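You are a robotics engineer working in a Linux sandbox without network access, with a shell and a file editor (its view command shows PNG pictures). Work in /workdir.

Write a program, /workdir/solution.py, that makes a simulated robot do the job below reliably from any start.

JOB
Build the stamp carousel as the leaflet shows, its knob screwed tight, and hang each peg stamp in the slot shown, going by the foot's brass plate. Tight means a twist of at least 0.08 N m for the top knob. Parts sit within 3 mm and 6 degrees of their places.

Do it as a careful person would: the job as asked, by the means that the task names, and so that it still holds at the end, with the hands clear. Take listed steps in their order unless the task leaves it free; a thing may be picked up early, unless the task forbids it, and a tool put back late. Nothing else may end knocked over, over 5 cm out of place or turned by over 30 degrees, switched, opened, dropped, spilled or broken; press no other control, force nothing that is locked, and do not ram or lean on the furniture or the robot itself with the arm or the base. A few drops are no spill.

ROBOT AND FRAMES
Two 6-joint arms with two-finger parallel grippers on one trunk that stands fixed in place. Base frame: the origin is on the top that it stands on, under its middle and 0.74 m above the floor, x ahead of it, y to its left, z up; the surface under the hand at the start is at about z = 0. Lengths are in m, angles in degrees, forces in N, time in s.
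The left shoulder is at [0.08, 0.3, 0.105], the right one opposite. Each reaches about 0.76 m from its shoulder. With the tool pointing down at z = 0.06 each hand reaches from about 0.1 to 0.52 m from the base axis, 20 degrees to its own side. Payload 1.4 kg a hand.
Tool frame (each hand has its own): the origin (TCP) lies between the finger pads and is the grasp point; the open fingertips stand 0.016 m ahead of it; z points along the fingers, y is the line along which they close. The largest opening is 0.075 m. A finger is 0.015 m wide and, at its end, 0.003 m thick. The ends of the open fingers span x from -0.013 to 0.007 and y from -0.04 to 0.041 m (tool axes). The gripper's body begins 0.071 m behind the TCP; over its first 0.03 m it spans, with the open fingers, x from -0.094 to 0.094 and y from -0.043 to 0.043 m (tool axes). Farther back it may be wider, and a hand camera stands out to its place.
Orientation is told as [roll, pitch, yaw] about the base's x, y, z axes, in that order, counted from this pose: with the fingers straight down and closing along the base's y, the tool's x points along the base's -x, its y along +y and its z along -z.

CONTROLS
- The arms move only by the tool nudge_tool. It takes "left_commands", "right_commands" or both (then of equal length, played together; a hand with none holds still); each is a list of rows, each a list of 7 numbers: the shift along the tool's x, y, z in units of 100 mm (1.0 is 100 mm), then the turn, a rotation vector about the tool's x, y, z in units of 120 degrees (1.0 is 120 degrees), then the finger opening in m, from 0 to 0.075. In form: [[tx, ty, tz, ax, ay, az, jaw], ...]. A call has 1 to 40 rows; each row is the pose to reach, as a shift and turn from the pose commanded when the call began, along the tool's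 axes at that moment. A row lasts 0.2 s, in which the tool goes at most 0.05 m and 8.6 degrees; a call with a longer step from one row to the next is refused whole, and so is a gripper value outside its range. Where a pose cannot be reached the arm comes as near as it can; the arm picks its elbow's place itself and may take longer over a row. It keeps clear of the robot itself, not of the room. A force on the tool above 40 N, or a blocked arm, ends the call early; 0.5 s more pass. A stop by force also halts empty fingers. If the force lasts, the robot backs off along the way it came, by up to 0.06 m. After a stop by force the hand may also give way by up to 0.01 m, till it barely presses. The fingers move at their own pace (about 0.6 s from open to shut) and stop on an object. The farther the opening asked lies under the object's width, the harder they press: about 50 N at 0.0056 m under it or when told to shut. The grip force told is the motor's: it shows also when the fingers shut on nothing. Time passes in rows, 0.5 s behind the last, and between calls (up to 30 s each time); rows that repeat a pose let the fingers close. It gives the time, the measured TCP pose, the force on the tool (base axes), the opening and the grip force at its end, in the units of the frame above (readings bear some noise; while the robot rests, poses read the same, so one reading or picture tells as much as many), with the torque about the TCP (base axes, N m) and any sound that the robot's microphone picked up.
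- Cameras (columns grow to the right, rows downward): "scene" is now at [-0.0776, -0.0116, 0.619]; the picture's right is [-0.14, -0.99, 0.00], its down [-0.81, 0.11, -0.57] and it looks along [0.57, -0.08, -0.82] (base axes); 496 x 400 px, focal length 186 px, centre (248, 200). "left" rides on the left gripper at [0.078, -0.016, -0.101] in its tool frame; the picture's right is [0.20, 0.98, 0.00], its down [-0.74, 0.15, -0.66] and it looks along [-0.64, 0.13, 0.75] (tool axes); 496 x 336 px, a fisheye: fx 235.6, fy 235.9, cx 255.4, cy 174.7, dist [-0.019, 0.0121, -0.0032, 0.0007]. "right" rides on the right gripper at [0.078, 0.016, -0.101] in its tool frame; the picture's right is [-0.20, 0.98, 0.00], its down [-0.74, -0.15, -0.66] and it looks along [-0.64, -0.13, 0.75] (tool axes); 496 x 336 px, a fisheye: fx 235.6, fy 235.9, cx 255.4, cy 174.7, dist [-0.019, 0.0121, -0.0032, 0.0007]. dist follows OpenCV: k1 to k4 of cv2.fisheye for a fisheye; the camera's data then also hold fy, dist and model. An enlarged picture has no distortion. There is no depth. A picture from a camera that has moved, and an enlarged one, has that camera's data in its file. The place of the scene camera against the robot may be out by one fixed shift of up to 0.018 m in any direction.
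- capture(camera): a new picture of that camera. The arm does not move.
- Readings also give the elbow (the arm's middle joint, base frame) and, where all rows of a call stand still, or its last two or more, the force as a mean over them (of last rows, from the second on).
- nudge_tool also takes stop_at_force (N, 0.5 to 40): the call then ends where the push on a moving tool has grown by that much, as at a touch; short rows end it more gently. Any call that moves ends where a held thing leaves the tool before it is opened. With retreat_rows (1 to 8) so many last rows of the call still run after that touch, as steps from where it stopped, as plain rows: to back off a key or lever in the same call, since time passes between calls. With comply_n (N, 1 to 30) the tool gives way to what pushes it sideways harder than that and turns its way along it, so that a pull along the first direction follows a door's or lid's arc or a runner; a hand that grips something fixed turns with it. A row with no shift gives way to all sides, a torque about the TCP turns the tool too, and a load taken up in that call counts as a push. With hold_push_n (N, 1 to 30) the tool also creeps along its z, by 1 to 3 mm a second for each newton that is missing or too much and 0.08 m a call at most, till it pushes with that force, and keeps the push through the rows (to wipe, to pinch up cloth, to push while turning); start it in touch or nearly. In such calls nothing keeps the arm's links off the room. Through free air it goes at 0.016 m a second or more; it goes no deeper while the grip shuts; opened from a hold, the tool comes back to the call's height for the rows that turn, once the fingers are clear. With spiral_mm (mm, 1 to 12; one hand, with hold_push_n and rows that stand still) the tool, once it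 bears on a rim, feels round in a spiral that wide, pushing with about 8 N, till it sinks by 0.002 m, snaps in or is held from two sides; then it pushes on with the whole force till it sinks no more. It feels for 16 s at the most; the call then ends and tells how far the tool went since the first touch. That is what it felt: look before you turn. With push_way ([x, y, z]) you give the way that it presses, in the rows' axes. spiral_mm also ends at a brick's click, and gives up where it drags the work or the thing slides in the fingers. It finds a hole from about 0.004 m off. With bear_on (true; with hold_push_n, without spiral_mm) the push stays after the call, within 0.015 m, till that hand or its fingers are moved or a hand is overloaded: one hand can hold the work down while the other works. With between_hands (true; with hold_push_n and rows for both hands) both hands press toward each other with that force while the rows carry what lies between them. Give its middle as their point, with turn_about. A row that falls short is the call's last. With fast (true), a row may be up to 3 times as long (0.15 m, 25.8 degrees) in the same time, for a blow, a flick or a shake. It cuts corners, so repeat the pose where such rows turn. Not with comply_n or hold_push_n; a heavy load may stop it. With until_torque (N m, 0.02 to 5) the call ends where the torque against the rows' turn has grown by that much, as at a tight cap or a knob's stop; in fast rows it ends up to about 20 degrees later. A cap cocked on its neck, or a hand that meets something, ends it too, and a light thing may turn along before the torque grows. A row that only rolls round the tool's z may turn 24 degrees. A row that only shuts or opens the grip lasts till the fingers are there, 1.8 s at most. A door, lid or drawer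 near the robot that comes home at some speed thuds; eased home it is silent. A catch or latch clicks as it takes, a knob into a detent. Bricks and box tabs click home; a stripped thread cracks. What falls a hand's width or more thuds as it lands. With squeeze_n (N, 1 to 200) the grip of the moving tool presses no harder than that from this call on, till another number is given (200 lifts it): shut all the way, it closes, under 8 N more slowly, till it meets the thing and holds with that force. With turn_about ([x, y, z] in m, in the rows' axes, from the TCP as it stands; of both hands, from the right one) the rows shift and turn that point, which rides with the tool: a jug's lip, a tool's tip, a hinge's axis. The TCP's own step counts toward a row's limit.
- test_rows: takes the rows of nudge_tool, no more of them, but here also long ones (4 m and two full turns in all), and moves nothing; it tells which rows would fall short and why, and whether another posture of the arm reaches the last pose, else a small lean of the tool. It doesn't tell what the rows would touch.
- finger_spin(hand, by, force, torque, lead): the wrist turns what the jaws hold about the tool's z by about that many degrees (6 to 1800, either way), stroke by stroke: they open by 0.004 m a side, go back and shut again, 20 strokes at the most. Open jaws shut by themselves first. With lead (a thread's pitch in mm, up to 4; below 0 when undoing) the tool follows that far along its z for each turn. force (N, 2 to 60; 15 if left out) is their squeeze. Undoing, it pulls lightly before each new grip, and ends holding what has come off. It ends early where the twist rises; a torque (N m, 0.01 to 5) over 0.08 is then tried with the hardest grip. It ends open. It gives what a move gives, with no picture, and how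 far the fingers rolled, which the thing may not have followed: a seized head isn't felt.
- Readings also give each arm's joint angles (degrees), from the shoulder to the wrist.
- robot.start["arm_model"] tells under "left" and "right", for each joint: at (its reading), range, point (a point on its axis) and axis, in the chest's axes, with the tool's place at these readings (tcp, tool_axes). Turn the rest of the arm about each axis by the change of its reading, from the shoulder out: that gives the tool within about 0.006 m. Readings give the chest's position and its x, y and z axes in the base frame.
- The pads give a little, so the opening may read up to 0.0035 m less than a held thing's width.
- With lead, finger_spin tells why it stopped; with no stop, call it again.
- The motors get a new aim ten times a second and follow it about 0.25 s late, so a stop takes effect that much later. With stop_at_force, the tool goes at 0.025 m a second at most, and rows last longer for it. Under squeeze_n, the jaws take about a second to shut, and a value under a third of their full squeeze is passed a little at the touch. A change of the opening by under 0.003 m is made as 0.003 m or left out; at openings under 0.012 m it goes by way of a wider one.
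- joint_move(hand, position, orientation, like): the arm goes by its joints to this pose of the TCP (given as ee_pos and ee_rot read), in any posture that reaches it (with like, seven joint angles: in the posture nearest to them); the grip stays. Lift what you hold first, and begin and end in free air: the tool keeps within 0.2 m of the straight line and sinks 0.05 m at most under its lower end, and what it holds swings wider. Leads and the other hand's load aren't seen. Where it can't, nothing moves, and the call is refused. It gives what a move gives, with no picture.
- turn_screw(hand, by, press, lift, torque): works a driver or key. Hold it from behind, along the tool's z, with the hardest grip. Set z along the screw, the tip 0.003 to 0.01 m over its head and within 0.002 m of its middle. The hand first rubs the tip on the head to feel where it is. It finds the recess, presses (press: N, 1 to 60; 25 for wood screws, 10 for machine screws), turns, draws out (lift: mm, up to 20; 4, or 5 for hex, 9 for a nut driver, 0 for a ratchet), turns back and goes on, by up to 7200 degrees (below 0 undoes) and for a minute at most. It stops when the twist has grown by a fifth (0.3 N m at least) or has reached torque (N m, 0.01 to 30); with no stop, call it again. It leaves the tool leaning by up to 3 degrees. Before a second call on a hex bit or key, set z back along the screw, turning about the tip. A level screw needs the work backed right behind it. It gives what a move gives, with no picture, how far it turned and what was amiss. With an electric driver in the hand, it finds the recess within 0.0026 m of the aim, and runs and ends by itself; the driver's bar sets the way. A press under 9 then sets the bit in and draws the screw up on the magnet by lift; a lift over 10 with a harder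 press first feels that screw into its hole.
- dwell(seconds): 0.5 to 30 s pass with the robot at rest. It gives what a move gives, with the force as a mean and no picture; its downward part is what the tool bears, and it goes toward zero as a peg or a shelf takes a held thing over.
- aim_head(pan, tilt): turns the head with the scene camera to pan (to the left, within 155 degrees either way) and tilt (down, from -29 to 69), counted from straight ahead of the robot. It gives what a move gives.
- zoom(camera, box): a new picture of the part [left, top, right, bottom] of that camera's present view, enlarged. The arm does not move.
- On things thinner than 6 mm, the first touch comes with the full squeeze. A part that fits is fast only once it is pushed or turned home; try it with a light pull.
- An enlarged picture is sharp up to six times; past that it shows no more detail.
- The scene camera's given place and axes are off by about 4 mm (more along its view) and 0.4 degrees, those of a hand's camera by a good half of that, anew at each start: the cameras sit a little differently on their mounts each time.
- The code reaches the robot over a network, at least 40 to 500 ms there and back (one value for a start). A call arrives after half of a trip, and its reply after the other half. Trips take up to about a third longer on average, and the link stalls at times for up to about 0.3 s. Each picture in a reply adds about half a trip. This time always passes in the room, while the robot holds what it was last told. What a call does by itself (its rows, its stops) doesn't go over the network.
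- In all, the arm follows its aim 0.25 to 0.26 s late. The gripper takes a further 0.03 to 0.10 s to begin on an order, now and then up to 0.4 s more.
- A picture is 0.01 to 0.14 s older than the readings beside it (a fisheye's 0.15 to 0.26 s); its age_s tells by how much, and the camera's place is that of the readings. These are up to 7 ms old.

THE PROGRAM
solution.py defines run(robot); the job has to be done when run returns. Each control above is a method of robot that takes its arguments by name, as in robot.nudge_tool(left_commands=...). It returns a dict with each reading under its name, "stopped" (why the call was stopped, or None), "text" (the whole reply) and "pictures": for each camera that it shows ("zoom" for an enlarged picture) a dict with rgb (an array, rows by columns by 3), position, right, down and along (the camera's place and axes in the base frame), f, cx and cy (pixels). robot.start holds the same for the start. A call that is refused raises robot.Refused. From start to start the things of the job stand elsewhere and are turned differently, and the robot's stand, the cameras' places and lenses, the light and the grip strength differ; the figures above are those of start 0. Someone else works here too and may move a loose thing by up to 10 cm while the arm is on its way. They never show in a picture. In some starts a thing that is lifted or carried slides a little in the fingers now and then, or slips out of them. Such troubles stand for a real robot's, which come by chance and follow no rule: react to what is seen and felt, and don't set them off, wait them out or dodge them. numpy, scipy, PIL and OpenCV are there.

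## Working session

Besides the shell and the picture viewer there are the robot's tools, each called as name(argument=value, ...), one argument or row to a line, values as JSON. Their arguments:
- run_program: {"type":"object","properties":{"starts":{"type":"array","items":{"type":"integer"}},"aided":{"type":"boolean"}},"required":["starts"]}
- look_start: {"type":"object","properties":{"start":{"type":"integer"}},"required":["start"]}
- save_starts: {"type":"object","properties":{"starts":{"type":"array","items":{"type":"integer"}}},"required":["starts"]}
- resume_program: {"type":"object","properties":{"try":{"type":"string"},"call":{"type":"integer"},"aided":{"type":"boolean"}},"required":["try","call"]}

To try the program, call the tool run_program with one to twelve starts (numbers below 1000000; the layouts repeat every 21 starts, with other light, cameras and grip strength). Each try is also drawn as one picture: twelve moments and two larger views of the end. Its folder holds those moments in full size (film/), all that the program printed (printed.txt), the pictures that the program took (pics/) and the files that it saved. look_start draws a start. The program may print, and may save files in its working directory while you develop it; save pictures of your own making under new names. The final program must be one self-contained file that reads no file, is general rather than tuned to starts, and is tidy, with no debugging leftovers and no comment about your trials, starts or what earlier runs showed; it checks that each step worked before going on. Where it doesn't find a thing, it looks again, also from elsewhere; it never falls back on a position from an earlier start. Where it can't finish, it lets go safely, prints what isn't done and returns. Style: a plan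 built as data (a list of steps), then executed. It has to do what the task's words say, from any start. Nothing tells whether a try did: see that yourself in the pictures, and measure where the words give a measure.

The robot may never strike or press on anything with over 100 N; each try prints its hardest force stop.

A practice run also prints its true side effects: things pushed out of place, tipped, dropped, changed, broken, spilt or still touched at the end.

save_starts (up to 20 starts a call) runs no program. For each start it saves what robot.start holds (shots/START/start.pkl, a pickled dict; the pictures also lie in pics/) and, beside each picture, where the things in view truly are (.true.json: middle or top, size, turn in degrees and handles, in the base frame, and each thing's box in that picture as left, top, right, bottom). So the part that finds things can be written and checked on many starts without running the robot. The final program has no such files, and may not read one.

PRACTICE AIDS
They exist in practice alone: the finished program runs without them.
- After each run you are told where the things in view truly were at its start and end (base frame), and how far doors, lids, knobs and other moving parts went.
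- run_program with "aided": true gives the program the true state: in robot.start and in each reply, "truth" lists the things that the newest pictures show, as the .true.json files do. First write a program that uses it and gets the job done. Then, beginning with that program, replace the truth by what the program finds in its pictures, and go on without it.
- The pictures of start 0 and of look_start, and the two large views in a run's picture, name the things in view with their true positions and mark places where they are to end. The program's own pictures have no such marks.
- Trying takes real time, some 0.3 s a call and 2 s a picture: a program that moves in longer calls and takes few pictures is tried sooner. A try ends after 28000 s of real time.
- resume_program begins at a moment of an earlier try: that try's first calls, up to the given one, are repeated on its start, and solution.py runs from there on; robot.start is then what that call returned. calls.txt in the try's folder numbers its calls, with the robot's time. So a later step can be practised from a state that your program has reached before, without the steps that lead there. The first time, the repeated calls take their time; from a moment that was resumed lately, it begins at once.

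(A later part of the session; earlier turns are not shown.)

```bash
cd /workdir && cat src/m_work.py
```

```text
# ---------------------------------------------------------------- handling the parts

SQUEEZE = 25
SLOT_LIFT, THREAD_PITCH, KNOB_PRESSED = 6.5 * MM, 1 * MM, SPINDLE_TOP - 7.5 * MM
# The twist at which a stroke of the knob ends, well over the 0.08 N m that count as tight.
TWIST = 0.15
# Doubt (mm, degrees) of a part's place in the fingers, and of a stamp's in its slot.
HELD, HUNG = (0.9, 0.4, 0.9, 0.8, 1.5, 0.8), (1.2, 1.2, 0.3, 1.5, 1.5, 0)


class Worker(Looker):
    """Takes and fits the parts. Each way of fitting has a second half that tells how the part sits, as `peer` does."""

    # -- taking and putting down

    def reach_round(self, part, grip, spin, opening):
        """Puts the open fingers round a part where it rests or is held out. Tells whether the part is there."""
        world, arm = self.world, grip.arm

        def goal(up):
            return grip.tool(world.pose(part), spin).shifted(up * (world.pose(part).axis if part.held else UP))

        height = 0.03 if part.mounted else grip.hover if part.loose else HOVER
        self.hover(arm, goal(height), opening)
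        arm.way_back = [goal(height)]
        self.glide(arm, goal(height - 0.006), goal(0.016))
        seen = self.peer(arm, part, world.pose(part)(part.middle * UP), 0.075)
        if part.loose and not seen:
            world.lose(part)
        if not part.known or seen is False:
            return False
        self.glide(arm, goal(0), pace=0.008)
        self.settle(arm, goal(0), 1.2 * MM)
        if part.kind == 'collar' and part.loose and grip.from_above:
            self.glide(arm, goal(-3 * MM), pace=0.003)
        return True

    def shut_on(self, part, grip):
        self.set_jaw(grip.arm, 0.0, squeeze_n=SQUEEZE)
        if abs(grip.arm.opening - grip.width + 1 * MM) > 3 * MM:
            if part.loose:
                self.world.lose(part)
            raise Trouble(f'{part.name} is not in the fingers')
        grip.arm.held_width = grip.arm.opening

    def grasp(self, part, grip, spin, opening):
        """Closes the fingers on a part, which centres it between them."""
        if not self.reach_round(part, grip, spin, opening):
            raise Trouble(f'{part.name} is not under the hand')
        self.shut_on(part, grip)
        held = grip.arm.pose.inverse() @ self.world.pose(part) @ Pose(grip.pivot * UP)
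        centred = Pose(held.p * [1, 0, 1], turn_onto(held.axis, held.axis * ([0, 1, 0] if grip.by_ends else [1, 0, 1])) @ held.R)
        self.world.put(part, grip.arm, centred @ Pose(-grip.pivot * UP), HELD, grip.pivot)

    def take(self, part, pick):
        """Takes a part off the table."""
        arm = pick.grip.arm
        self.grasp(part, pick.grip, pick.spin, pick.grip.wide)
        lifts = [0.003 * UP, pick.way_out + 0.003 * UP] * int(pick.way_out.any()) + [pick.way_out + HOVER * UP]
        arm.way_back = [arm.pose.shifted(lifts[-1])]
        self.glide(arm, *[arm.pose.shifted(lift) for lift in lifts])

    def grip_on(self, part):
        """The grip in which a part is held."""
        return Grip(part.parent, part, self.world.local(part).inverse(), part.parent.opening + 1 * MM)

    def grip_at(self, part, seat):
        """The easiest grip and turn for a part that is on its seat."""
        choice = choose_turn(seat, [grip_from_above(arm, part, tilt * DEG) for arm in self.arms for tilt in seat.tilts])
        if not choice:
            raise Trouble(f'{part.name} is out of reach')
        return choice

    def watch_hold(self, part, point, sure):
        """Measures how the part sits in the fingers, and what lies round the point. Unless `sure`, an unclear sight will do."""
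        world, arm = self.world, part.parent
        world.unsettle(part, 0.6, 0.05, 0.6, 0.2, 1, 0.2)
        if part.keyed:
            world.measure(world.capture(arm.name))
        seen = self.peer(arm, part, point)
        if seen or seen is None and not sure:
            return True
        world.unsettle(part, 4, 0.3, 4, 1, 10, 1)
        world.measure(world.capture(arm.name))
        return bool(self.peer(arm, part, point))

    def check_hold(self, part, point, sure=True):
        if not self.watch_hold(part, point, sure):
            raise Trouble(f'{part.name} is not seen in the fingers')

    def goal(self, part, parent, place, turn):
        """The tool's pose that brings the held part to a place on the parent."""
        return self.world.pose(parent) @ place @ Pose(R=rot_z(turn)) @ self.world.local(part).inverse()

    def let_go(self, grip, rise):
        """Opens the fingers and lifts the hand."""
        self.set_jaw(grip.arm, grip.ajar)
        grip.arm.way_back = [grip.arm.pose.shifted(rise * UP)]
        self.back_out(grip.arm)

    def nudge_foot(self, amount):
        """Notes that a touch may have moved the foot by so many millimetres and degrees."""
        self.world.unsettle(self.world.foot, amount, amount, 0, 0, 0, amount)

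    def off_seat(self, part, seat):
        return norm(self.world.local(part)(part.pivot * UP) - seat.home(part.pivot * UP))

    def put_down(self, part, seat, grip, turn):
        """Sets a part on the table."""
        world, arm = self.world, grip.arm

        def goal(up):
            return self.goal(part, None, seat.home.shifted(up * UP), turn)

        self.travel(arm, goal(FLIGHT_FLOOR))
        self.look(arm)
        self.watch_hold(part, world.pose(part)(part.middle * UP), True)
        arm.way_back = [goal(FLIGHT_FLOOR)]
        self.glide(arm, goal(0.01))
        self.glide(arm, goal(-2 * MM), pace=0.004)
        world.lay(part, seat.home @ Pose(R=rot_z(turn)), 2, 3)
        self.let_go(grip, grip.hover)
        self.look(arm)

    def pass_over(self, part, seat):
        """Passes a part that was picked up toppled to the other hand. Tells whether there was a way to."""
        world, held = self.world, self.grip_on(part)
        choice = OtherHand(world, part, seat).choose(held)
        if choice:
            pose, grip, spin = choice
            self.park(grip.arm)
            self.travel(held.arm, held.tool(pose, 0))
            self.watch_hold(part, world.pose(part)(part.middle * UP), True)
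            world.unsettle(part, 1.5, 1.5, 1.5, 1, 1, 1)
            self.grasp(part, grip, spin, grip.wide)
            world.unsettle(part, 1, 0, 1, 1, 2, 1)
            self.set_jaw(held.arm, held.ajar)
            self.back_out(grip.arm)
            self.park(held.arm)
        return bool(choice)

    def push_carousel(self, part):
        """Slides the carousel, with shut fingers, off a part that lies under its rim. Tells whether there was a way to."""
        world = self.world
        push = choose_push(world, part)
        if push:
            arm, tool, way = push
            beside, over = tool.shifted(-STAND_OFF * way), tool.shifted(HOVER * UP - STAND_OFF * way)
            self.hover(arm, over, 1 * MM)
            arm.way_back = [beside, over]
            self.glide(arm, beside)
            try:
                behind = self.glide(arm, tool.shifted(0.7 * PUSH * way), pace=0.003)
                self.glide(arm, tool.shifted((PUSH + min(behind, 0.015)) * way), pace=0.003)
            finally:
                world.foot.rest = world.foot.rest.shifted(max(0, way @ (arm.pose.p - tool.p)) * way)
                self.nudge_foot(4)
            self.back_out(arm)
            self.survey()
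        return bool(push)

    # -- the spindle

    def bring_to_spindle(self, part, turn):
        """Brings a part just over the spindle's top."""
        self.travel(part.parent, self.goal(part, self.world.foot, Pose((SPINDLE_TOP + 0.016) * UP), turn))
        self.look(part.parent)
        self.check_hold(part, self.world.pose(self.world.foot)((SPINDLE_TOP + 0.004) * UP))
        self.glide(part.parent, self.goal(part, self.world.foot, Pose((SPINDLE_TOP + 0.005) * UP), turn))

    def lower_on_spindle(self, part, turn, start, end, slack, pace):
        """Lines a part up with the spindle at one height and lowers it toward another, till it lags by less than `slack`."""
        world, arm = self.world, part.parent

        def goal(height):
            return self.goal(part, world.foot, Pose(height * UP), turn)

        for _ in range(4):
            arm.way_back = [goal(SPINDLE_TOP + 0.016)]
            self.nudge_foot(0.2)
            self.check_hold(part, world.pose(world.foot)((start + 0.004) * UP), sure=False)
            self.settle(arm, goal(start), vec(0.6, 0.6, 2) * MM)
            if self.glide(arm, goal(end), pace=pace) < slack:
                return
            self.glide(arm, goal(start))
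        raise Trouble(f'{part.name} does not go onto the spindle')

    def thread(self, part, seat, grip, turn):
        """Slides a collar, sleeve or wheel down the spindle."""
        world, arm, lowest = self.world, grip.arm, seat.lowest(grip)
        self.bring_to_spindle(part, turn)
        stages = np.maximum(SPINDLE_TOP + vec(5, -7, -22) * MM, lowest)
        for start, end in zip(stages, stages[1:]):
            self.lower_on_spindle(part, turn, start, end, 3 * MM, 0.004)
        bottom = self.goal(part, world.foot, Pose(lowest * UP), turn)
        if lowest < stages[-1] - 4 * MM and self.glide(arm, bottom, pace=0.008) > 6 * MM:
            raise Trouble(f'{part.name} sticks on the spindle')
        self.nudge_foot(0.6)
        world.put(part, world.foot, seat.home, (0.5, 0.5, 1, 0.5, 0.5, 3) if part.keyed else (0.3, 0.3, 1, 0.3, 0.3, 0))
        self.let_go(grip, max(0.02, SPINDLE_TOP + 0.03 - arm.pose.p[2]))

    def confirm_threaded(self, part, seat, arm):
        self.world.measure(self.world.capture(arm.name))
        seen = self.peer(arm, part, self.world.pose(part)(part.middle * UP))
        return seen and bool(self.world.local(part).p[2] < seat.height + 2.8 * MM)

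    # -- the slots

    def check_slot(self, part, seat, sure):
        self.world.unsettle(seat.parent, 0.1, 0.1, 0, 0.2, 0.2, 0.3)
        self.check_hold(part, self.world.pose(part)((seat.neck - 0.006) * UP), sure)

    def hang(self, part, seat, grip, turn):
        """Slides a stamp into its slot and lets it down on its head."""
        arm, mouth = grip.arm, seat.rim + 3 * MM

        def goal(out, up=SLOT_LIFT):
            return self.goal(part, seat.parent, seat.at(out, up), turn)

        self.travel(arm, goal(seat.entry, HOVER))
        self.look(arm)
        self.check_slot(part, seat, sure=True)
        arm.way_back = [goal(seat.entry, HOVER)]
        self.glide(arm, goal(seat.entry, HOVER - 0.006), goal(seat.entry), goal(mouth))
        for _ in range(4):
            arm.way_back = [goal(seat.entry), goal(seat.entry, HOVER)]
            self.check_slot(part, seat, sure=False)
            self.settle(arm, goal(mouth), vec(2, 0.55, 2.5) * MM, seat.axes)
            if self.glide(arm, goal(seat.rim - 8 * MM), pace=0.004) < 3 * MM:
                return self.lodge(part, seat, grip, turn)
            self.glide(arm, goal(mouth))
        raise Trouble(f'{part.name} does not go into its slot')

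    def lodge(self, part, seat, grip, turn):
        """Takes a stamp to the end of its slot, turns the wheel square to the foot with it, and leaves it hanging."""
        world, arm, wheel = self.world, grip.arm, seat.parent

        def goal(out, up=4.5 * MM):
            return self.goal(part, wheel, seat.at(out, up), turn)

        arm.way_back = [goal(seat.entry, SLOT_LIFT), goal(seat.entry, HOVER)]
        for beyond in vec(4.5, 8.5, 12.5) * MM:
            self.glide(arm, goal(-beyond), pace=0.004)
            end = (arm.pose.p - goal(0).p) @ seat.axes[:, 0]
            if end + beyond > 2.3 * MM:
                break
        if end > 6 * MM:
            raise Trouble(f'{part.name} sticks in its slot')
        wheel.rest = Pose(R=rot_z(-np.clip(azimuth(world.local(wheel).R[:, 0]), -4 * DEG, 4 * DEG))) @ wheel.rest
        self.glide(arm, goal(end, 0.3 * MM), pace=0.003)
        self.nudge_foot(0.4)
        world.unsettle(wheel, 0.2, 0.2, 0, 0.8, 0.8, 1.5)
        world.put(part, wheel, seat.home, HUNG, seat.neck)
        self.let_go(grip, HOVER)

    def confirm_hung(self, part, seat, arm):
        """Looks how the stamp hangs, and takes it to the slot's end if it hangs short of that."""
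        world = self.world
        sighting = world.zoom(arm.name, world.pose(part)(seat.neck * UP), 0.085)
        seen = world.measure(sighting).get(part.name)
        for out in vec(5, 10, 15) * MM:
            if not seen:
                with world.supposing():
                    world.put(part, seat.parent, seat.at(out, 0), HUNG, seat.neck)
                    tally, pose = world.fit_alone(sighting, part)
                if tally.likeness > 0.7 and tally.found > 15:
                    world.put(part, seat.parent, pose, HUNG, seat.neck)
                    seen = True
        if not seen or self.off_seat(part, seat) < 2 * MM:
            return seen
        grip, turn = self.grip_at(part, seat)
        self.grasp(part, grip, turn, grip.ajar)
        self.glide(grip.arm, grip.arm.pose.shifted(4 * MM * UP), pace=0.003)
        self.lodge(part, seat, grip, 0.0)
        return None

    # -- the knob

    def twist(self, grip, pose, turn, by, pace=0.012):
        """Turns the gripped knob clockwise. Tells whether the twist rose to its limit."""
        aims = self.aims_along(grip.arm, [grip.arc(pose, turn, turn - by)], pace)
        stopped = self.play(grip.arm, aims, until_torque=TWIST)
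        if stopped and 'torque' not in stopped:
            raise Trouble(stopped)
        return bool(stopped)

    def sunk(self, part, depth=2.3 * MM):
        """Whether the held knob has sunk this far over the stud's tip."""
        return part.held and self.world.pose(part).p[2] < SPINDLE_TOP - depth

    def sink_knob(self, part, turn):
        """Turns the knob to and fro under a light push, till a stroke forward leaves it well sunk."""
        world = self.world
        for aside in [0 * UP] + [2 * MM * level(angle) for angle in SPINS[::9]]:
            grip, axis = self.grip_on(part), world.pose(world.foot).shifted(KNOB_PRESSED * UP + aside)
            if aside.any():
                self.follow(grip.arm, [grip.arc(axis, turn - STROKE, turn)], pace=0.012)
            self.twist(grip, axis, turn, STROKE)
            self.nudge_foot(0.3)
            self.check_hold(part, world.pose(part).p, sure=False)
            if self.sunk(part):
                return
        raise Trouble('the knob does not sink onto the stud')

    def start_knob(self, part, seat, grip, turn):
        """Starts the knob on its thread. One that may have caught is let go in any case: it would lift the carousel."""
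        world = self.world
        self.bring_to_spindle(part, turn)
        self.lower_on_spindle(part, turn, SPINDLE_TOP + 4 * MM, KNOB_PRESSED, 7 * MM, 0.002)
        self.check_hold(part, world.pose(part).p, sure=False)
        if not self.sunk(part, 0.8 * MM) or norm((world.pose(part).p - world.pose(world.foot).p)[:2]) > 6 * MM:
            raise Trouble('the knob has missed the stud')
        grip.arm.way_back.insert(0, grip.arm.pose)
        try:
            self.sink_knob(part, turn)
        finally:
            if self.sunk(part):
                world.put(part, world.foot, Pose(world.pose(part).p[2] * UP), (0.2, 0.2, 1, 0, 0, 0))
                self.let_go(grip, 0.03)

    def tighten(self, part, seat, arm):
        """Screws the knob down stroke by stroke, till it is on its seat and a second, slow stroke meets the twist too."""
        world, stops, snug = self.world, 0, False
        grip, turn = self.grip_at(part, seat)
        if not self.reach_round(part, grip, turn, grip.wide):
            return False
        for count in range(45):
            self.shut_on(part, grip)
            push = 4 * MM if world.local(part).p[2] > SPINDLE_TOP - 4.2 * MM else 1 * MM
            stopped = self.twist(grip, world.pose(part).shifted(-push * UP), turn, *((20 * DEG, 0.003) if snug else (STROKE,)))
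            self.nudge_foot(1.5 if stopped else 0.3)
            if stopped and snug:
                self.let_go(grip, 0.03)
                return True
            self.set_jaw(grip.arm, grip.wide)
            self.follow(grip.arm, [grip.arc(world.pose(part), grip.spin_on(world.pose(part)), turn)])
            if not stopped and not snug:
                part.rest = part.rest.shifted(-THREAD_PITCH * STROKE / (2 * np.pi) * UP)
            if stopped or count % 3 == 2:
                world.unsettle(part, 0, 0, 0.7, 0, 0, 0)
                if self.peer(grip.arm, part, world.pose(part).p) is False:
                    return False
            snug, stops = stopped and self.off_seat(part, seat) < 2.7 * MM, stops + stopped
            if stops > 4:
                break
        raise Trouble('the knob does not come tight on its seat')
```

```bash
cd /workdir && cat src/n_plan.py src/k_moves.py
```

```text
# ---------------------------------------------------------------- the plan

# The ways of fitting a part: its kind of seat, the skill that fits it, and the skill that finishes and confirms it.
THREADING = SpindleSeat, Worker.thread, Worker.confirm_threaded
HANGING = SlotSeat, Worker.hang, Worker.confirm_hung
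SCREWING = StudSeat, Worker.start_knob, Worker.tighten


class Job:
    """Any one of these parts is to go to a seat."""

    def __init__(self, name, choices, way, *place):
        self.name, self.choices, self.place = name, choices, place
        self.seat_kind, self.fit, self.finish = way
        self.part, self.looks, self.misses, self.done = None, 0, 0, False

    def seat(self, world, part):
        return self.seat_kind(world, part, *self.place)


def make_plan():
    """The leaflet's steps in their order. The jobs within one step may go in any order."""
    collars, sleeves = ('collar1', 'collar2'), ('sleeve1', 'sleeve2')
    return [
        [Job('the lower collar', collars, THREADING, 12 * MM)],
        [Job('the lower sleeve', sleeves, THREADING, 20 * MM)],
        [Job('the large wheel', ['lwheel'], THREADING, 56 * MM)],
        [Job(f'the large {colour} stamp', [colour], HANGING, 'lwheel', slot) for slot, colour in enumerate(LARGE)],
        [Job('the upper sleeve', sleeves, THREADING, 74 * MM)],
        [Job('the small wheel', ['swheel'], THREADING, 110 * MM)],
        [Job(f'the small {colour} stamp', [colour], HANGING, 'swheel', slot) for slot, colour in enumerate(SMALL)],
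        [Job('the upper collar', collars, THREADING, 128 * MM)],
        [Job('the knob', ['knob'], SCREWING, 136 * MM)],
    ]


class Builder(Worker):
    """Carries out the plan."""
    ATTEMPTS = 12

    def part_for(self, job):
        """The job's part: the one on its seat or in a hand, else the one on the table that is nearest to the foot."""
        if job.part and job.part.mounted and job.part.known:
            return job.part
        parts = [part for part in map(self.world.parts.get, job.choices) if part.known and not part.mounted]
        if not parts or not self.world.foot.known:
            raise Trouble('a part is not found')
        return min(parts, key=lambda part: (not part.held, self.from_foot(part)))

    def from_foot(self, part):
        return norm(self.world.pose(part).p - self.world.pose(self.world.foot).p)

    def in_order(self, jobs):
        """The jobs that are not done, one by one: next is that whose part is nearest to the foot, of those whose seat is free."""
        def rank(job):
            try:
                part = self.part_for(job)
            except Trouble:
                return 2, 0
            return bool(job.seat(self.world, part).blockers()), self.from_foot(part)

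        waiting = [job for job in jobs if not job.done]
        while waiting:
            yield waiting.pop(waiting.index(min(waiting, key=rank)))

    def spare_seats(self, part):
        """Places on the table for a part, each with its arm. It stays the way up that it is; a lying one is laid across."""
        world, pose = self.world, self.world.pose(part)
        slope = -pose.axis @ part.parent.pose.axis if part.held else pose.axis[2]
        rest = Pose() if slope > 0.7 else on_its_side(part) if slope > -0.75 else on_its_head(part)
        for arm in [part.parent] if part.held else sorted(self.arms, key=lambda arm: norm(arm.shoulder - pose.p)):
            for place in spare_places(world, part, arm):
                for across in vec(80, -80)[:1 + (abs(rest.axis[2]) < 0.5)] * DEG:
                    yield arm, TableSeat(Space(world, [part]), Pose(place, rot_z(azimuth(place - arm.shoulder) + across)) @ rest)

    def move_to_spare(self, part):
        """Moves a part, or puts a held one down, to a roomy place. Tells whether there was a way to."""
        for arm, seat in list(self.spare_seats(part)):
            if not part.held:
                pick = choose_pick(self.world, part, seat, [arm])
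                if not pick:
                    continue
                self.take(part, pick)
            choice = choose_turn(seat, [self.grip_on(part)])
            if choice:
                self.put_down(part, seat, *choice)
                return True
        return False

    def set_aside(self, part):
        """Gets a part out of the way. Where the fingers find no room round it, the carousel or a neighbour makes way."""
        if not self.move_to_spare(part):
            covered = self.world.parts['lwheel'].mounted and not part.perched and self.from_foot(part) < 0.125
            if part.loose and not (covered and self.push_carousel(part)):
                for neighbour in Space(self.world, [part]).neighbours([self.world.pose(part)], skin_points(part), 0.03):
                    if self.move_to_spare(neighbour):
                        break
            raise Trouble(f'there is no way to set {part.name} aside')

    def clear_away(self, but=None):
        """Sets aside what is in a hand or has fallen onto a disc."""
        for part in sorted(self.world.parts.values(), key=lambda part: not part.held):
            if part is not but and (part.held or part.perched):
                self.set_aside(part)

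    def make_room(self, plan):
        """Goes through the plan in thought, and sets aside the parts that the growing carousel would shut in."""
        world, shut_in = self.world, []
        self.clear_away()
        with world.supposing():
            for job in (job for step in plan for job in self.in_order(step)):
                part = self.part_for(job)
                seat = job.seat(world, part)
                if world.parts['lwheel'].mounted and self.from_foot(part) < 0.18:
                    pick = choose_pick(world, part, seat, self.arms)
                    if not pick or pick.crowding > 8:
                        shut_in.append(part)
                world.put(part, seat.parent, seat.home, np.zeros(6))
        for part in shut_in:
            self.set_aside(part)

    def pick_for(self, job, part):
        """The easiest way to take a part for its seat. Either end of a toppled collar or sleeve may become the upper one."""
        world, seat, pose = self.world, job.seat(self.world, part), self.world.pose(part)
        if upright(pose):
            return choose_pick(world, part, seat, self.arms)
        picks = {}
        for way_up in [pose, pose @ on_its_head(part)][:1 + part.reversible]:
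            world.lay(part, way_up, 2, 3)
            picks[way_up] = choose_pick(world, part, OtherHand(world, part, seat), self.arms)
        way_up = min(picks, key=lambda way_up: picks[way_up].cost if picks[way_up] else np.inf)
        world.lay(part, way_up, 2, 3)
        return picks[way_up]

    def fetch(self, job, part):
        """Frees the job's seat and takes its part."""
        world = self.world
        while job.seat(world, part).blockers():
            self.set_aside(job.seat(world, part).blockers()[0])
        if part.name == 'lwheel' or part.last_place is not None and not part.keyed and part not in self.steady:
            self.examine(part)
        pick = self.pick_for(job, part)
        if not pick:
            self.set_aside(part)
            raise Trouble(f'{part.name} was hard to reach')
        self.take(part, pick)

    def grip_for(self, part, seat):
        """The grip and turn in which a held part goes to its seat, or None. One held across changes hands first, as a rule."""
        grip = self.grip_on(part)
        choice = choose_turn(seat, [grip]) if grip.from_above or part.kind == 'collar' and grip.tilt < 80 * DEG else None
        if not choice and not grip.from_above and self.pass_over(part, seat):
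            choice = choose_turn(seat, [self.grip_on(part)])
        return choice

    def mount(self, job, part):
        """Brings the job's part to its seat. Returns the arm that did it."""
        if part.held and job.misses >= 2:
            self.set_aside(part)
            part.last_place = self.world.pose(part).p
        if not part.held:
            job.misses = 0
            self.fetch(job, part)
        seat = job.seat(self.world, part)
        choice = not seat.blockers() and self.grip_for(part, seat)
        if not choice:
            self.set_aside(part)
            raise Trouble(f'{part.name} needs another grip')
        job.part, job.looks, job.misses = part, 0, job.misses + 1
        self.world.bound_for = {part: seat}
        job.fit(self, part, seat, *choice)
        return choice[0].arm

    def revisit(self, job, part):
        """Brings a hand over a part that is on its seat. Returns that arm."""
        seat = job.seat(self.world, part)
        grip, turn = self.grip_at(part, seat)
        self.hover(grip.arm, grip.tool(seat.over, turn), grip.ajar)
        return grip.arm

    def note_landing(self, part, seat):
        """Counts a fallen part as mounted if it has landed on its seat, or in its slot."""
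        place = self.world.pose(seat.parent).inverse() @ self.world.pose(part)
        nearest = min(seat.landings(part), key=lambda landing: norm(landing.p - place.p))
        if upright(place) and norm(nearest.p - place.p) < 4 * MM and nearest.p[2] < seat.home.p[2] + 1 * MM:
            self.world.put(part, seat.parent, nearest, (1.5, 1.5, 1, 1.5, 1.5, 3 * part.keyed), part.middle)

    def attempt(self, job):
        """Fits the job's part and makes sure of it. A part that went home by feel, and that two looks do not refute, counts."""
        world, part = self.world, self.part_for(job)
        self.clear_away(but=part)
        if part.perched and part is job.part:
            self.note_landing(part, job.seat(world, part))
        arm = self.revisit(job, part) if part.mounted else self.mount(job, part)
        seat = job.seat(world, part)
        seen, job.looks = job.finish(self, part, seat, arm), job.looks + 1
        if seen is False:
            if not part.keyed:
                self.seek_fallen(part)
            raise Trouble(f'{part.name} is not seen on its seat')
        if seen is None and job.looks < 2:
            raise Trouble(f'{part.name} needs a second look')
        job.done = True

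    def seek_fallen(self, part):
        """Looks on the table for a part that was not seen on its seat. If it is not there, the seat has to be looked at again."""
        place = part.parent, self.world.local(part), HUNG, part.pivot
        self.world.lose(part)
        try:
            self.recover()
        finally:
            if not part.known:
                self.world.put(part, *place)

    def recover(self):
        """Brings the hands into free air and apart, and looks for missing parts."""
        for arm in self.arms:
            self.back_out(arm)
        if self.world.unknown():
            self.survey()
        elif not any(map(self.parked, self.arms)):
            self.park_both()

    def persist(self, name, action, *arguments):
        """Tries an action till it works or the attempts are used up, shunning the poses at which it went wrong."""
        self.steady = set()
        for arm in self.arms:
            arm.target, arm.mishaps = None, []
        for attempt in range(self.ATTEMPTS):
            try:
                if attempt:
                    self.recover()
                return action(*arguments)
            except Trouble as trouble:
                print(f'{name}: {trouble}')
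                for arm in self.arms:
                    arm.target, arm.mishaps = None, arm.mishaps + [arm.target] * bool(arm.target)

    def inspect(self, jobs):
        """Looks at the carousel from the head, and reopens the jobs whose stamps seem to have left their seats."""
        world = self.world
        self.park_both()
        seen = world.measure(world.zoom('scene', world.pose(world.foot)(SPINDLE_TOP / 2 * UP), 0.22))
        for job in jobs:
            if job.done and job.seat_kind is SlotSeat:
                job.done = seen.get(job.part.name) is not False and self.off_seat(job.part, job.seat(world, job.part)) < 2.5 * MM

    def complete(self, jobs):
        """Works through the jobs, inspects them and mends what is amiss. Tells whether all are done."""
        for job in self.in_order(jobs):
            self.persist(job.name, self.attempt, job)
        if len(jobs) > 1:
            self.persist('the inspection', self.inspect, jobs)
            for job in self.in_order(jobs):
                self.persist(job.name, self.attempt, job)
        return all(job.done for job in jobs)

    def wind_up(self):
        self.recover()
        try:
            self.clear_away()
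        finally:
            self.park_both()

    def build(self, plan):
        jobs = [job for step in plan for job in step]
        self.persist('finding the parts', self.get_ready)
        self.persist('making room', self.make_room, plan)
        for step in plan + [jobs]:
            if not self.complete(step):
                break
        self.persist('clearing the hands', self.wind_up)
        undone = [job.name for job in jobs if not job.done]
        print('Not done: ' + ', '.join(undone) if undone else 'The carousel is built.')


def run(robot):
    Builder(World(robot)).build(make_plan())
# ---------------------------------------------------------------- moving

SETTLED = np.repeat([1.5 * MM, 0.6 * DEG], 3)


def row(command, aim, jaw):
    twist = command.twist_to(aim)
    return [float(v) for v in (*(twist[:3] @ command.R / 0.1), *(twist[3:] @ command.R / (120 * DEG)), jaw)]


class Mover:
    """Moves the arms by their true poses."""

    def __init__(self, world):
        self.world, self.arms = world, list(world.arms.values())

    def load(self, arm):
        return next((part for part in self.world.parts.values() if part.held and part.parent is arm), None)

    def other(self, arm):
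        return self.arms[arm is self.arms[0]]

    def bulk(self, arm, opening=0):
        """Balls for a hand as it is now, with its load, or opened farther."""
        part = self.load(arm)
        return hand_balls(arm, max(arm.opening, opening), part and (part, self.world.local(part)))

    def play(self, arm, aims, **options):
        """Plays aims, poses as the robot should come to read them, as rows. Returns why it was stopped, if it was."""
        before, commands = arm.reading, [aim.nudged(-arm.droop) for aim in aims]
        rows = [row(arm.command, command, arm.jaw) for command in commands]
        reply = self.world.call('nudge_tool', **{arm.name + '_commands': rows}, **options)
        stopped = reply['stopped'] or ('the arm fell short of a pose' if 'out of reach' in reply['text'] else None)
        arm.command = arm.reading.nudged(-arm.droop) if stopped else commands[-1]
        gone = before.twist_to(arm.reading)
        self.world.belief.fade(arm.name + ' play', 0.95 * np.exp(-norm(gone[:3]) / 0.1 - norm(gone[3:]) / (30 * DEG)), PLAY)
        part = self.load(arm)
        if part and stopped:
            self.world.call('dwell', seconds=1.0)
        if part and arm.opening < arm.held_width - 5 * MM:
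            self.world.lose(part)
            arm.way_back = [arm.pose.shifted(HOVER * UP)]
            raise Trouble(f'{part.name} has slipped out of the fingers')
        return stopped

    def aims_along(self, arm, legs, pace):
        """Aims that take the tool along legs (lists of true poses), pausing after each. `pace` is a row's length."""
        aims, q, lag, turn_pace = [arm.aim], arm.joints, arm.lag, 7.5 * DEG * min(1, pace / 0.012)
        for leg in legs:
            joints = [arm.joints_for(pose) for pose in leg]
            if min(joint_margin(angles) for angles in joints) < -0.5 * DEG:
                raise Trouble('a pose is out of reach')
            if abs(joints[-1][0] - q[0]) > 0.04 * DEG:
                lag = -np.sign(joints[-1][0] - q[0]) * BACKLASH
            poses = aims[-1:] + [arm.chain(angles + vec(arm.lag - lag, 0, 0, 0, 0, 0))[0] for angles in joints]
            steps = [a.twist_to(b) for a, b in zip(poses, poses[1:])]
            total = np.r_[0, np.cumsum([max(norm(step[:3]) / pace, norm(step[3:]) / turn_pace, 1e-6) for step in steps])]
            for at in np.linspace(0, total[-1], int(np.ceil(total[-1])) + 1)[1:]:
                k = min(np.searchsorted(total, at), len(steps)) - 1
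                aims.append(poses[k].nudged(steps[k] * (at - total[k]) / (total[k + 1] - total[k])))
            aims.append(aims[-1])
            q = joints[-1]
        return aims[1:] + aims[-1:]

    def follow(self, arm, legs, pace=0.03, free=False):
        """Takes the tool along legs and learns how far it rests from its command; in `free` air a large miss counts in full."""
        aims = self.aims_along(arm, legs, pace)
        for first in range(0, len(aims), 40):
            stopped = self.play(arm, aims[first:first + 40])
            if stopped:
                raise Trouble(stopped)
        miss = arm.aim.twist_to(arm.reading)
        if norm(miss[:3]) > 12 * MM and arm.force > 12:
            arm.way_back = arm.way_back or [arm.pose.shifted(HOVER * UP)]
            raise Trouble('the hand has met something')
        arm.droop += 0.45 * miss.clip(-SETTLED, SETTLED) + free * (miss - miss.clip(-1.5 * SETTLED, 1.5 * SETTLED))

    def glide(self, arm, *goals, pace=0.012):
        """Straight moves from goal to goal. Returns how far the tool stays behind the last."""
        stops = [arm.pose, *goals]
        way = unit(stops[-1].p - stops[-2].p)
        self.follow(arm, [line(a, b) for a, b in zip(stops, stops[1:])], pace)
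        return way @ (goals[-1].p - arm.pose.p)

    def settle(self, arm, goal, within, axes=np.eye(3)):
        """Corrects the tool till it is within these distances of the goal along these axes."""
        for _ in range(3):
            miss = arm.pose.twist_to(goal)
            if np.all(np.abs(miss[:3] @ axes) < within) and norm(miss[3:]) < 1.2 * DEG:
                break
            self.glide(arm, goal, pace=0.006)

    def set_jaw(self, arm, opening, **options):
        arm.jaw = opening
        self.play(arm, [arm.aim] * 3, **options)

    def way_to(self, arm, goal, opening=0):
        """The legs of a way to a pose that is clear of all things, or None."""
        balls, other, detour = self.bulk(arm, opening), self.other(arm), self.parking(arm)
        space = Space(self.world, balls=placed(self.bulk(other), other.pose))
        legs = route(space, arm, arm.pose, goal, balls)
        if legs is None:
            halves = [route(space, arm, start, end, balls) for start, end in ((arm.pose, detour), (detour, goal))]
            legs = None if None in halves else halves[0] + halves[1]
        return legs

    def travel(self, arm, goal, opening=0):
        arm.target, legs = goal, self.way_to(arm, goal, opening)
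        if legs is None:
            raise Trouble('there is no clear way')
        arm.jaw, arm.way_back = opening or arm.jaw, []
        if legs:
            self.follow(arm, legs, free=True)

    def back_out(self, arm):
        """Leaves a tight place by the way that was noted for it, first letting go of what is not to be carried."""
        if arm.jaw == 0 and not self.load(arm):
            self.set_jaw(arm, min(arm.opening + 0.01, OPEN))
        way, arm.way_back = arm.way_back, []
        joints = [raised(arm, pose.shifted(-1 * MM * UP), pose.p[2]) for pose in way]
        way = [arm.pose_at(q) for q in joints if q is not None]
        if way:
            self.glide(arm, *way, pace=0.008)

    def parking(self, arm):
        """Where a hand waits: out at its side, but with a load well over the table."""
        place = vec(0.28, 0.23, 0.2) if self.load(arm) else vec(0.22, 0.36, 0.25)
        return Pose(place * [1, arm.side, 1], tool_axes(10 * DEG * arm.side, 35 * DEG))

    def parked(self, arm):
        return norm(arm.pose.p - self.parking(arm).p) < 0.02

    def park(self, arm):
        """Takes a hand to where it waits. The other one goes first if it is in the way."""
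        if not self.parked(arm):
            if self.way_to(arm, self.parking(arm)) is None:
                self.travel(self.other(arm), self.parking(self.other(arm)))
            self.travel(arm, self.parking(arm))

    def park_both(self):
        for arm in sorted(self.arms, key=lambda arm: (len(arm.mishaps), abs(arm.pose.p[1]))):
            self.park(arm)
```

```bash
cd /workdir && cat src/g_world.py src/i_space.py
```

```text
# ---------------------------------------------------------------- what the robot believes

SCENE_DOUBT = [10 * MM] * 3 + [0.4 * DEG] * 3


class Trouble(Exception):
    """Something is not as the step expects it."""


def caught(pose):
    """Whether a loose part at this pose is caught at the spindle's top."""
    return bool(pose.p[2] > DIM['foot']['z1'] * MM)


def table_doubt(part, pose, shift, turn):
    return [shift, shift, *(vec(1.5, 6, 6) * caught(pose)), turn if part.keyed or abs(pose.axis[2]) < 0.5 else 0]


class Part:
    """A part rests on its parent: the table (None), another part, or the arm that holds it."""

    def __init__(self, name):
        self.name, self.kind, self.shape = name, kind_of(name), shape_of(name)
        self.parent, self.rest, self.pivot, self.last_place = None, None, 0.0, None
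        self.middle = max(piece.points[:, 2].max() for piece in self.shape) / 2
        self.keyed, self.reversible = name in ('foot', 'lwheel', 'swheel'), self.kind in ('collar', 'sleeve')

    @property
    def known(self):
        return self.rest is not None and (not isinstance(self.parent, Part) or self.parent.known)

    @property
    def loose(self):
        return self.known and self.parent is None

    @property
    def perched(self):
        """It has come to rest on a disc or on the carousel, not on the table."""
        return self.loose and min(self.rest(piece.points)[:, 2].min() for piece in self.shape) > 2 * MM

    @property
    def held(self):
        return self.known and isinstance(self.parent, Arm)

    @property
    def mounted(self):
        return self.rest is not None and isinstance(self.parent, Part)

    @property
    def slack(self):
        """How far a touch may move the part on its parent."""
        if self.parent is None:
            return self.doubt(*table_doubt(self, self.rest, 2, 2))
        if self.held:
            return self.doubt(3, 0.3, 3, 1.5, 7, 1.5)
        if self.parent.name == 'foot' and not self.keyed:
            return self.doubt(0.1, 0.1, 0.6, 0.1, 0.1, 0)
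        return self.doubt(1, 1, 0.4, 1, 1, 2 * self.keyed)

    def doubt(self, *sigma):
        """The covariance of a shift (mm) and a turn (degrees) about the point at which the part is held or hangs."""
        mix = np.diag(np.repeat([MM, DEG], 3) * sigma)
        mix[:3, 3:] = skew(self.rest.axis * self.pivot) @ mix[3:, 3:]
        return mix @ mix.T


class Sighting:
    """A picture, made ready for fitting."""

    def __init__(self, camera, view, white):
        self.camera, self.view = camera, view
        self.image = cv2.GaussianBlur((view.rgb / white).astype(np.float32), (0, 0), 0.6)


def table_colour(view):
    """The table's colour in a picture: the lighter of the untinted pixels where the table should be."""
    grid = table_grid(((0.12, 0.52), (-0.3, 0.3)), 4 * MM).reshape(-1, 3)
    X = view.stated.inverse()(grid)
    uv = view.project(X)
    colours = sample(view.rgb.astype(np.float32), uv[view.shows(uv) & (X[:, 2] > 0)])
    tint = colours / colours.mean(1, keepdims=True).clip(1)
    colours = colours[np.linalg.norm(tint - np.median(tint, 0), axis=1) < 0.1]
    light = colours.mean(1)
    return np.median(colours[(light >= np.percentile(light, 45)) & (light <= np.percentile(light, 90))], 0)


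class World:
    """The robot's controls and cameras, and one joint estimate of cameras, arms and parts."""

    def __init__(self, robot):
        self.robot, self.belief = robot, Belief()
        self.belief.reset('scene', SCENE_DOUBT)
        self.arms = {name: Arm(name, self.belief, robot.start) for name in ('left', 'right')}
        self.parts = {name: Part(name) for name in PART_NAMES}
        for name in PART_NAMES:
            self.belief.reset(name, np.zeros(6))
        self.foot = self.parts['foot']
        self.white, self.full_view, self.clutter, self.fence = {}, {}, [], fence_around([(0.5, 0.3), (0.5, -0.3)])
        self.bound_for = {}

    def call(self, control, **arguments):
        try:
            reply = getattr(self.robot, control)(**arguments)
        except self.robot.Refused as refusal:
            raise Trouble(f'{control} was refused: {refusal}') from None
        if 'left_ee_pos' in reply:
            for arm in self.arms.values():
                arm.read(reply)
        return reply

    # -- poses

    def frames(self, x):
        """Pose and slopes of the table (None), both tools and every known part."""
        frames = {None: (Pose(), np.zeros((6, len(x))))}
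        frames.update({arm: arm.tool(x) for arm in self.arms.values()})
        for part in self.parts.values():
            if part.known:
                frames[part] = carried(frames[part.parent], part.rest, x, self.belief.at[part.name])
        return frames

    def pose(self, thing):
        if thing and not thing.known:
            raise Trouble(f'{thing.name} is not found')
        return self.frames(self.belief.x)[thing][0]

    def local(self, part):
        """A part's pose on its parent."""
        return part.rest.nudged(self.belief.x[self.belief.at[part.name]])

    def put(self, part, parent, rest, sigma, pivot=0.0):
        """Notes that a part rests on a parent, within this shift (mm) and turn (degrees) about its pivot."""
        part.parent, part.rest, part.pivot = parent, rest, pivot
        self.belief.reset(part.name, part.doubt(*sigma))

    def lay(self, part, pose, shift, turn):
        """Notes that a part rests on the table."""
        self.put(part, None, pose, table_doubt(part, pose, shift, turn), part.middle)

    def unsettle(self, part, *sigma):
        """Notes that a part may have moved on its parent by this shift (mm) and turn (degrees)."""
        self.belief.loosen(part.name, part.doubt(*sigma))

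    def lose(self, part):
        """Notes that a part is not where it was thought to be."""
        part.last_place = self.pose(part).p
        self.forget(part)

    def forget(self, part):
        part.parent, part.rest = None, None

    @contextmanager
    def supposing(self):
        """Within it parts may be put elsewhere; afterwards all is as before."""
        x, P = self.belief.x.copy(), self.belief.P.copy()
        places = {part: (part.parent, part.rest, part.pivot) for part in self.parts.values()}
        try:
            yield
        finally:
            self.belief.x, self.belief.P = x, P
            for part, place in places.items():
                part.parent, part.rest, part.pivot = place

    def unknown(self):
        return [part for part in self.parts.values() if part.rest is None]

    def camera(self, name, view, x):
        if name == 'scene':
            return carried((Pose(), np.zeros((6, len(x)))), view.stated, x, self.belief.at['scene'])
        arm = self.arms[name]
        return carried(arm.tool(x), Pose(arm.mount.p, arm.reading.R.T @ view.stated.R), x, self.belief.at[name + ' eye'])

    def bodies(self, camera, x):
        frames = self.frames(x)
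        bodies = {part.name: (part.shape, *frames[part]) for part in self.parts.values() if part.known}
        for arm in self.arms.values():
            bodies.update(arm.bodies(frames[arm], own_camera=arm.name == camera))
        return bodies

    # -- pictures

    def sighting(self, camera, view):
        if camera not in self.white:
            self.white[camera] = table_colour(view)
        return Sighting(camera, view, self.white[camera])

    def capture(self, camera):
        self.full_view[camera] = View(self.call('capture', camera=camera)['pictures'][camera])
        return self.sighting(camera, self.full_view[camera])

    def enlarge(self, camera, low, high):
        return self.call('zoom', camera=camera, box=[float(v) for v in (*low, *high)])['pictures']['zoom']

    def zoom(self, camera, point, width):
        """An enlarged picture that shows about this width around a point."""
        view = self.full_view[camera]
        if camera == 'scene':
            place = self.camera(camera, view, self.belief.x)[0]
        else:
            arm = self.arms[camera]
            place = arm.pose @ arm.mount.nudged(self.belief.x[self.belief.at[camera + ' eye']])
        X = place.inverse()(point)
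        half = np.clip(width * view.f[0] / norm(X), 83, 300) / 2 * vec(1, view.height / view.width if camera == 'scene' else 1)
        centre = np.clip(view.project(X), half, vec(view.width, view.height) - half)
        return self.sighting(camera, View(self.enlarge(camera, centre - half, centre + half)))

    def panorama(self):
        """The whole work area in six enlarged pictures of the scene camera, joined."""
        view = self.full_view['scene']
        size = vec(view.width, view.height) * view.f[0] / 1080
        corner = view.project(view.stated.inverse()(vec(0.29, 0, 0))) - size * [1.5, 1]
        tiles = [[self.enlarge('scene', corner + size * [i, j], corner + size * [i + 1, j + 1]) for i in range(3)]
                 for j in range(2)]
        joined = np.vstack([np.hstack([tile['rgb'] for tile in row]) for row in tiles])
        return self.sighting('scene', View(dict(tiles[0][0], rgb=joined)))

    def fit(self, sighting, names, P=None, aligned=False):
        return fit_picture(self.belief.x, self.belief.P if P is None else P, sighting.view, sighting.image,
                           lambda x: self.camera(sighting.camera, sighting.view, x), lambda x: self.bodies(sighting.camera, x),
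                           names, aligned)

    def fit_alone(self, sighting, part):
        """How well a part suits a picture if nothing else may move, and its best pose on its parent. Learns nothing."""
        at, alone = self.belief.at[part.name], np.zeros_like(self.belief.P)
        alone[at, at] = self.belief.P[at, at]
        x, _, tallies = self.fit(sighting, [part.name], alone)
        return tallies.get(part.name, Tally()), part.rest.nudged(x[at])

    def measure(self, sighting, names=None, aligned=False):
        """Learns from a picture. Returns {name: True or False} for the bodies that it confirms or refutes."""
        names = names or [part.name for part in self.parts.values() if part.known]
        x, P, tallies = self.fit(sighting, names, aligned=aligned)
        poor = [name for name, tally in tallies.items() if tally.share < 0.6]
        if poor:
            good, nudged = [name for name in tallies if name not in poor], {}
            for name in poor:
                if name in self.parts and tallies[name].count > 10:
                    slack = {name: self.parts[name].slack}
                    loosened = self.belief.loosened({**nudged, **slack})
                    tally = self.fit(sighting, good + [name], loosened, aligned)[2].get(name, Tally())
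                    if tally.share > max(0.7, tallies[name].share + 0.15) and tally.found > 10:
                        good, nudged, tallies[name] = good + [name], {**nudged, **slack}, tally
            trusted = [name for name in tallies if tallies[name].share > 0.5]
            x, P, _ = self.fit(sighting, trusted, self.belief.loosened(nudged), aligned)
        self.belief.x, self.belief.P = x, P
        return {name: bool(tally.share > 0.5) for name, tally in tallies.items()
                if tally.share > 0.5 and tally.found > 5 or tally.share < 0.35 and tally.against > max(6, 0.45 * tally.count)}
# ---------------------------------------------------------------- room to move

def finger_points():
    z, back, thick = np.array(FINGER_SECTIONS[::-1], float).T
    points = []
    for depth in (16, 12, 8, 3, -3, -10, -18, -27, -36, -45, -54, -62):
        rear = np.interp(depth, z, back)
        for x in np.linspace(rear, 7, int(np.clip((7 - rear) / 5, 3, 9))):
            points += [[x, 0, depth, 0], [x, np.interp(depth, z, thick), depth, 0]]
    return np.array(points) * MM


def palm_balls(side):
    balls = [[x, y, -68, 6] for x in np.linspace(-88, 1, 10) for y in np.linspace(-37, 37, 8)]
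    balls += [[x, y, -82, 13] for x in np.linspace(-81, -6, 5) for y in (-30, 0, 30)]
    balls += [[-44, 0, z, 32] for z in (-110, -140, -170)] + [[-84, 0, -102, 19]]
    balls += [[-16 + 88 * t, -16 * side * t, -123 + 7 * t, 8] for t in np.linspace(0, 1, 9)] + [[88, -18 * side, -112, 20]]
    return np.array(balls) * MM


def cylinders_of(part):
    """Upright cylinders around the part's pieces: height of the middle, radius, half height."""
    rows = []
    for piece in part.shape:
        if piece.kind != 'mark':
            top = piece.points[:, 2].max()
            bottom = piece.points[:, 2].min() - piece.thickness
            rows.append([(top + bottom) / 2, np.hypot(*piece.points[:, :2].T).max(), (top - bottom) / 2])
    return np.array(rows)


def skin_points(part):
    """Points on the part's surface, as balls of no size."""
    rings = [circle(radius, middle + up * half, int(12 + radius / 0.002))
             for middle, radius, half in cylinders_of(part) for up in (-1, 0, 1)]
    return np.pad(np.vstack(rings), ((0, 0), (0, 1)))


FLIGHT_FLOOR, SPINDLE_TOP = 62 * MM, DIM['foot']['z3'] * MM
FINGER_POINTS = finger_points()
PALM_BALLS = {side: palm_balls(side) for side in (1, -1)}
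# The robot's mast and the columns of its arms: middle, axis, radius, half height.
FIXTURES = [[0, 0, 0.35, *UP, 0.065, 0.35], [0.06, 0.3, 0.04, *UP, 0.055, 0.04], [0.06, -0.3, 0.04, *UP, 0.055, 0.04]]


def placed(balls, pose):
    return np.c_[pose(balls[:, :3]), balls[:, 3]]


def hand_balls(arm, opening, load=None):
    """Balls (x, y, z, radius) in the tool's frame for a hand and its load (part, pose in the hand)."""
    finger = FINGER_POINTS + [0, opening / 2, 0, 0]
    balls = [finger, finger * [1, -1, 1, 1], PALM_BALLS[arm.side]]
    if load:
        balls.append(placed(skin_points(load[0]), load[1]))
    return np.vstack(balls)


def elbow_room(arm, q, balls):
    """How far a hand stays out of the zones round its own upper arm and the other shoulder, which the robot does not enter."""
    tool, joints, _ = arm.chain(q)
    points, way = tool(balls[:, :3]), unit(joints[2] - joints[1])
    along = ((points - joints[1]) @ way).clip(0, UPPER_ARM)
    own = np.linalg.norm(points - joints[1] - along[:, None] * way, axis=1) - np.interp(along, (0, 0.04), (0.048, 0.04))
    other = np.linalg.norm(points - vec(0.08, -0.3 * arm.side, 0.105), axis=1) - 0.055
    return min((np.minimum(own, other) - balls[:, 3]).min(), 0.03)


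def base_gaps(points):
    """How far points stay out of the boxes over the arms' base plates, which the robot does not enter."""
    beyond = np.abs(np.abs(points) - (0.06, 0.3, 0)) - (0.036, 0.1, 0.052)
    return np.linalg.norm(np.maximum(beyond, 0), axis=1, keepdims=True) - 6 * MM


class Space:
    """What a hand has to keep clear of: the table and its clutter, the robot's fixtures, the parts, and further `balls`."""

    def __init__(self, world, without=(), balls=()):
        frames, rows, self.owners = world.frames(world.belief.x), list(FIXTURES), [None] * (2 + len(FIXTURES))
        for part in world.parts.values():
            if part.known and part not in without and not part.held:
                pose = frames[part][0]
                rows += [[*pose(middle * UP), *pose.axis, radius, half] for middle, radius, half in cylinders_of(part)]
                self.owners += [part] * len(cylinders_of(part))
        self.rows = np.array(rows + [[*ball[:3], *UP, ball[3], ball[3]] for ball in balls])
        self.clutter, self.fence = world.clutter, world.fence
        self.floor = FLIGHT_FLOOR if world.foot.known else SPINDLE_TOP + 0.025

    def gaps(self, pose, balls):
        """The distance of the balls from the table, from the clutter and from each other thing, up to 3 cm."""
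        points, radii = pose(balls[:, :3]), balls[:, 3:]
        size = np.hypot(self.rows[:, 6], self.rows[:, 7])[:, None] + 0.03
        low, high = (points - radii).min(0), (points + radii).max(0)
        near = np.all((self.rows[:, :3] + size > low) & (self.rows[:, :3] - size < high), 1)
        middle, axis, (radius, half) = self.rows[near, :3], self.rows[near, 3:6], self.rows[near, 6:].T
        along = points @ axis.T - np.sum(middle * axis, 1)
        square_distance = np.sum(points ** 2, 1)[:, None] - 2 * points @ middle.T + np.sum(middle ** 2, 1)
        side, end = np.sqrt(np.maximum(square_distance - along ** 2, 0)) - radius, np.abs(along) - half
        distance = np.minimum(np.maximum(side, end), 0) + np.hypot(np.maximum(side, 0), np.maximum(end, 0))
        gaps = np.full(len(self.rows), 0.03)
        gaps[near] = (distance - radii).min(0)
        outside = [(points @ faces[:, :3].T + faces[:, 3]).max(1, keepdims=True) - radii for faces in self.clutter]
        clutter = min(map(np.min, outside + [base_gaps(points) - radii]))
        return np.minimum(np.r_[(points[:, 2:] - radii).min(), clutter, gaps], 0.03)

    def room(self, arm, pose, balls):
        """The gaps of an arm's hand, followed by that to the robot's own arms."""
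        return np.r_[self.gaps(pose, balls), elbow_room(arm, arm.joints_for(pose), balls)]

    def neighbours(self, poses, balls, within):
        """The loose parts that come this near to the balls at any of these poses, the nearest first."""
        gaps = np.min([self.gaps(pose, balls) for pose in poses], 0)
        near = dict.fromkeys(self.owners[k] for k in np.argsort(gaps) if gaps[k] < within)
        return [part for part in near if part and part.loose and part.name != 'foot']

    def screening(self, eye, point):
        """How much stands in the line of sight: 0 for nothing, 1 or more for each thing that blocks it."""
        sight = np.pad(np.linspace(eye, point, 30), ((0, 0), (0, 1)))
        return float(np.sum(np.maximum(0, 1 - self.gaps(Pose(), sight)[1:] / 0.012)))

    def outreach(self, pose, balls):
        """How far low parts of the hand stand out of the area where the parts were laid out."""
        points = pose(balls[:, :3])
        beyond = (points[:, :2] @ self.fence[:, :2].T + self.fence[:, 2]).max(1) + balls[:, 3]
        return float((beyond - 0.3 * (points[:, 2] - balls[:, 3])).max())


def fence_around(points):
    """The sides (normal, offset) of the smallest box along the base's axes that holds these places."""
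    low, high = np.min(points, 0), np.max(points, 0)
    return np.array([[1, 0, -high[0]], [0, 1, -high[1]], [-1, 0, 0.0], [0, -1, low[1]]])


def line(a, b, step=0.012):
    """Poses from a to b, without a."""
    twist = a.twist_to(b)
    count = int(np.ceil(max(norm(twist[:3]) / step, norm(twist[3:]) / (5 * DEG), 1)))
    return [a.nudged(twist * (k + 1) / count) for k in range(count)]


def swing(arm, a, b):
    """Tool poses on the way between two sets of joint angles, without the first."""
    count = int(np.ceil(max(np.abs(b - a).max() / (4 * DEG), norm(arm.pose_at(a).p - arm.pose_at(b).p) / 0.012, 1)))
    return [arm.pose_at(a + (b - a) * (k + 1) / count) for k in range(count)]


def raised(arm, pose, height):
    """Joint angles for this pose lifted to a height, drawn away from the nearer shoulder, and leaning out if need be."""
    rise, away = max(0, height - pose.p[2]), (pose.p - arm.shoulder * [1, arm.side * np.sign(pose.p[1]), 1]) * [1, 1, 0]
    top = pose.p + rise * UP + np.clip(0.17 - norm(away), 0, 2 * rise) * unit(away)
    across = np.cross(unit((top - arm.shoulder) * [1, 1, 0]), UP)
    for lean in np.arange(0, 61, 4) * DEG:
        q = arm.joints_for(Pose(top, rot(across * lean) @ pose.R))
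        if joint_margin(q) > (3 * DEG if rise else 0):
            return q
    return None


def route(space, arm, start, goal, balls):
    """The lowest way from one pose to another that keeps well clear of everything, or None."""
    first, last = arm.joints_for(start), arm.joints_for(goal)
    if first is None or joint_margin(last) < 0:
        return None
    ends = [(pose.p, space.room(arm, pose, balls)) for pose in (start, goal)]
    best, best_slack, tops = None, -0.008, [first, last]
    lowest = min(pose.p[2] + max(0, space.floor - (pose(balls[:, :3])[:, 2] - balls[:, 3]).min()) for pose in (start, goal))
    for height in np.arange(lowest, max(0.3, lowest, start.p[2], goal.p[2]) + 0.01, 0.015):
        tops = [top if q is None else q for top, q in zip(tops, (raised(arm, start, height), raised(arm, goal, height)))]
        corners = [first, *tops, last]
        legs = [swing(arm, a, b) for a, b in zip(corners, corners[1:]) if norm(a - b) > 1e-4]
        slack = 0.0
        for pose in (pose for leg in legs for pose in leg):
            wanted = np.min([gaps - 0.002 + 0.1 * norm(pose.p - p) for p, gaps in ends], 0).clip(None, 0.016)
            gaps = space.room(arm, pose, balls)
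            slack = min(slack, (gaps - wanted).min() if np.all(gaps > wanted.clip(None, 0.004)) else -1)
            if slack < best_slack:
                break
        if slack == 0:
            return legs
        if slack > best_slack:
            best, best_slack = legs, slack
    return best
```

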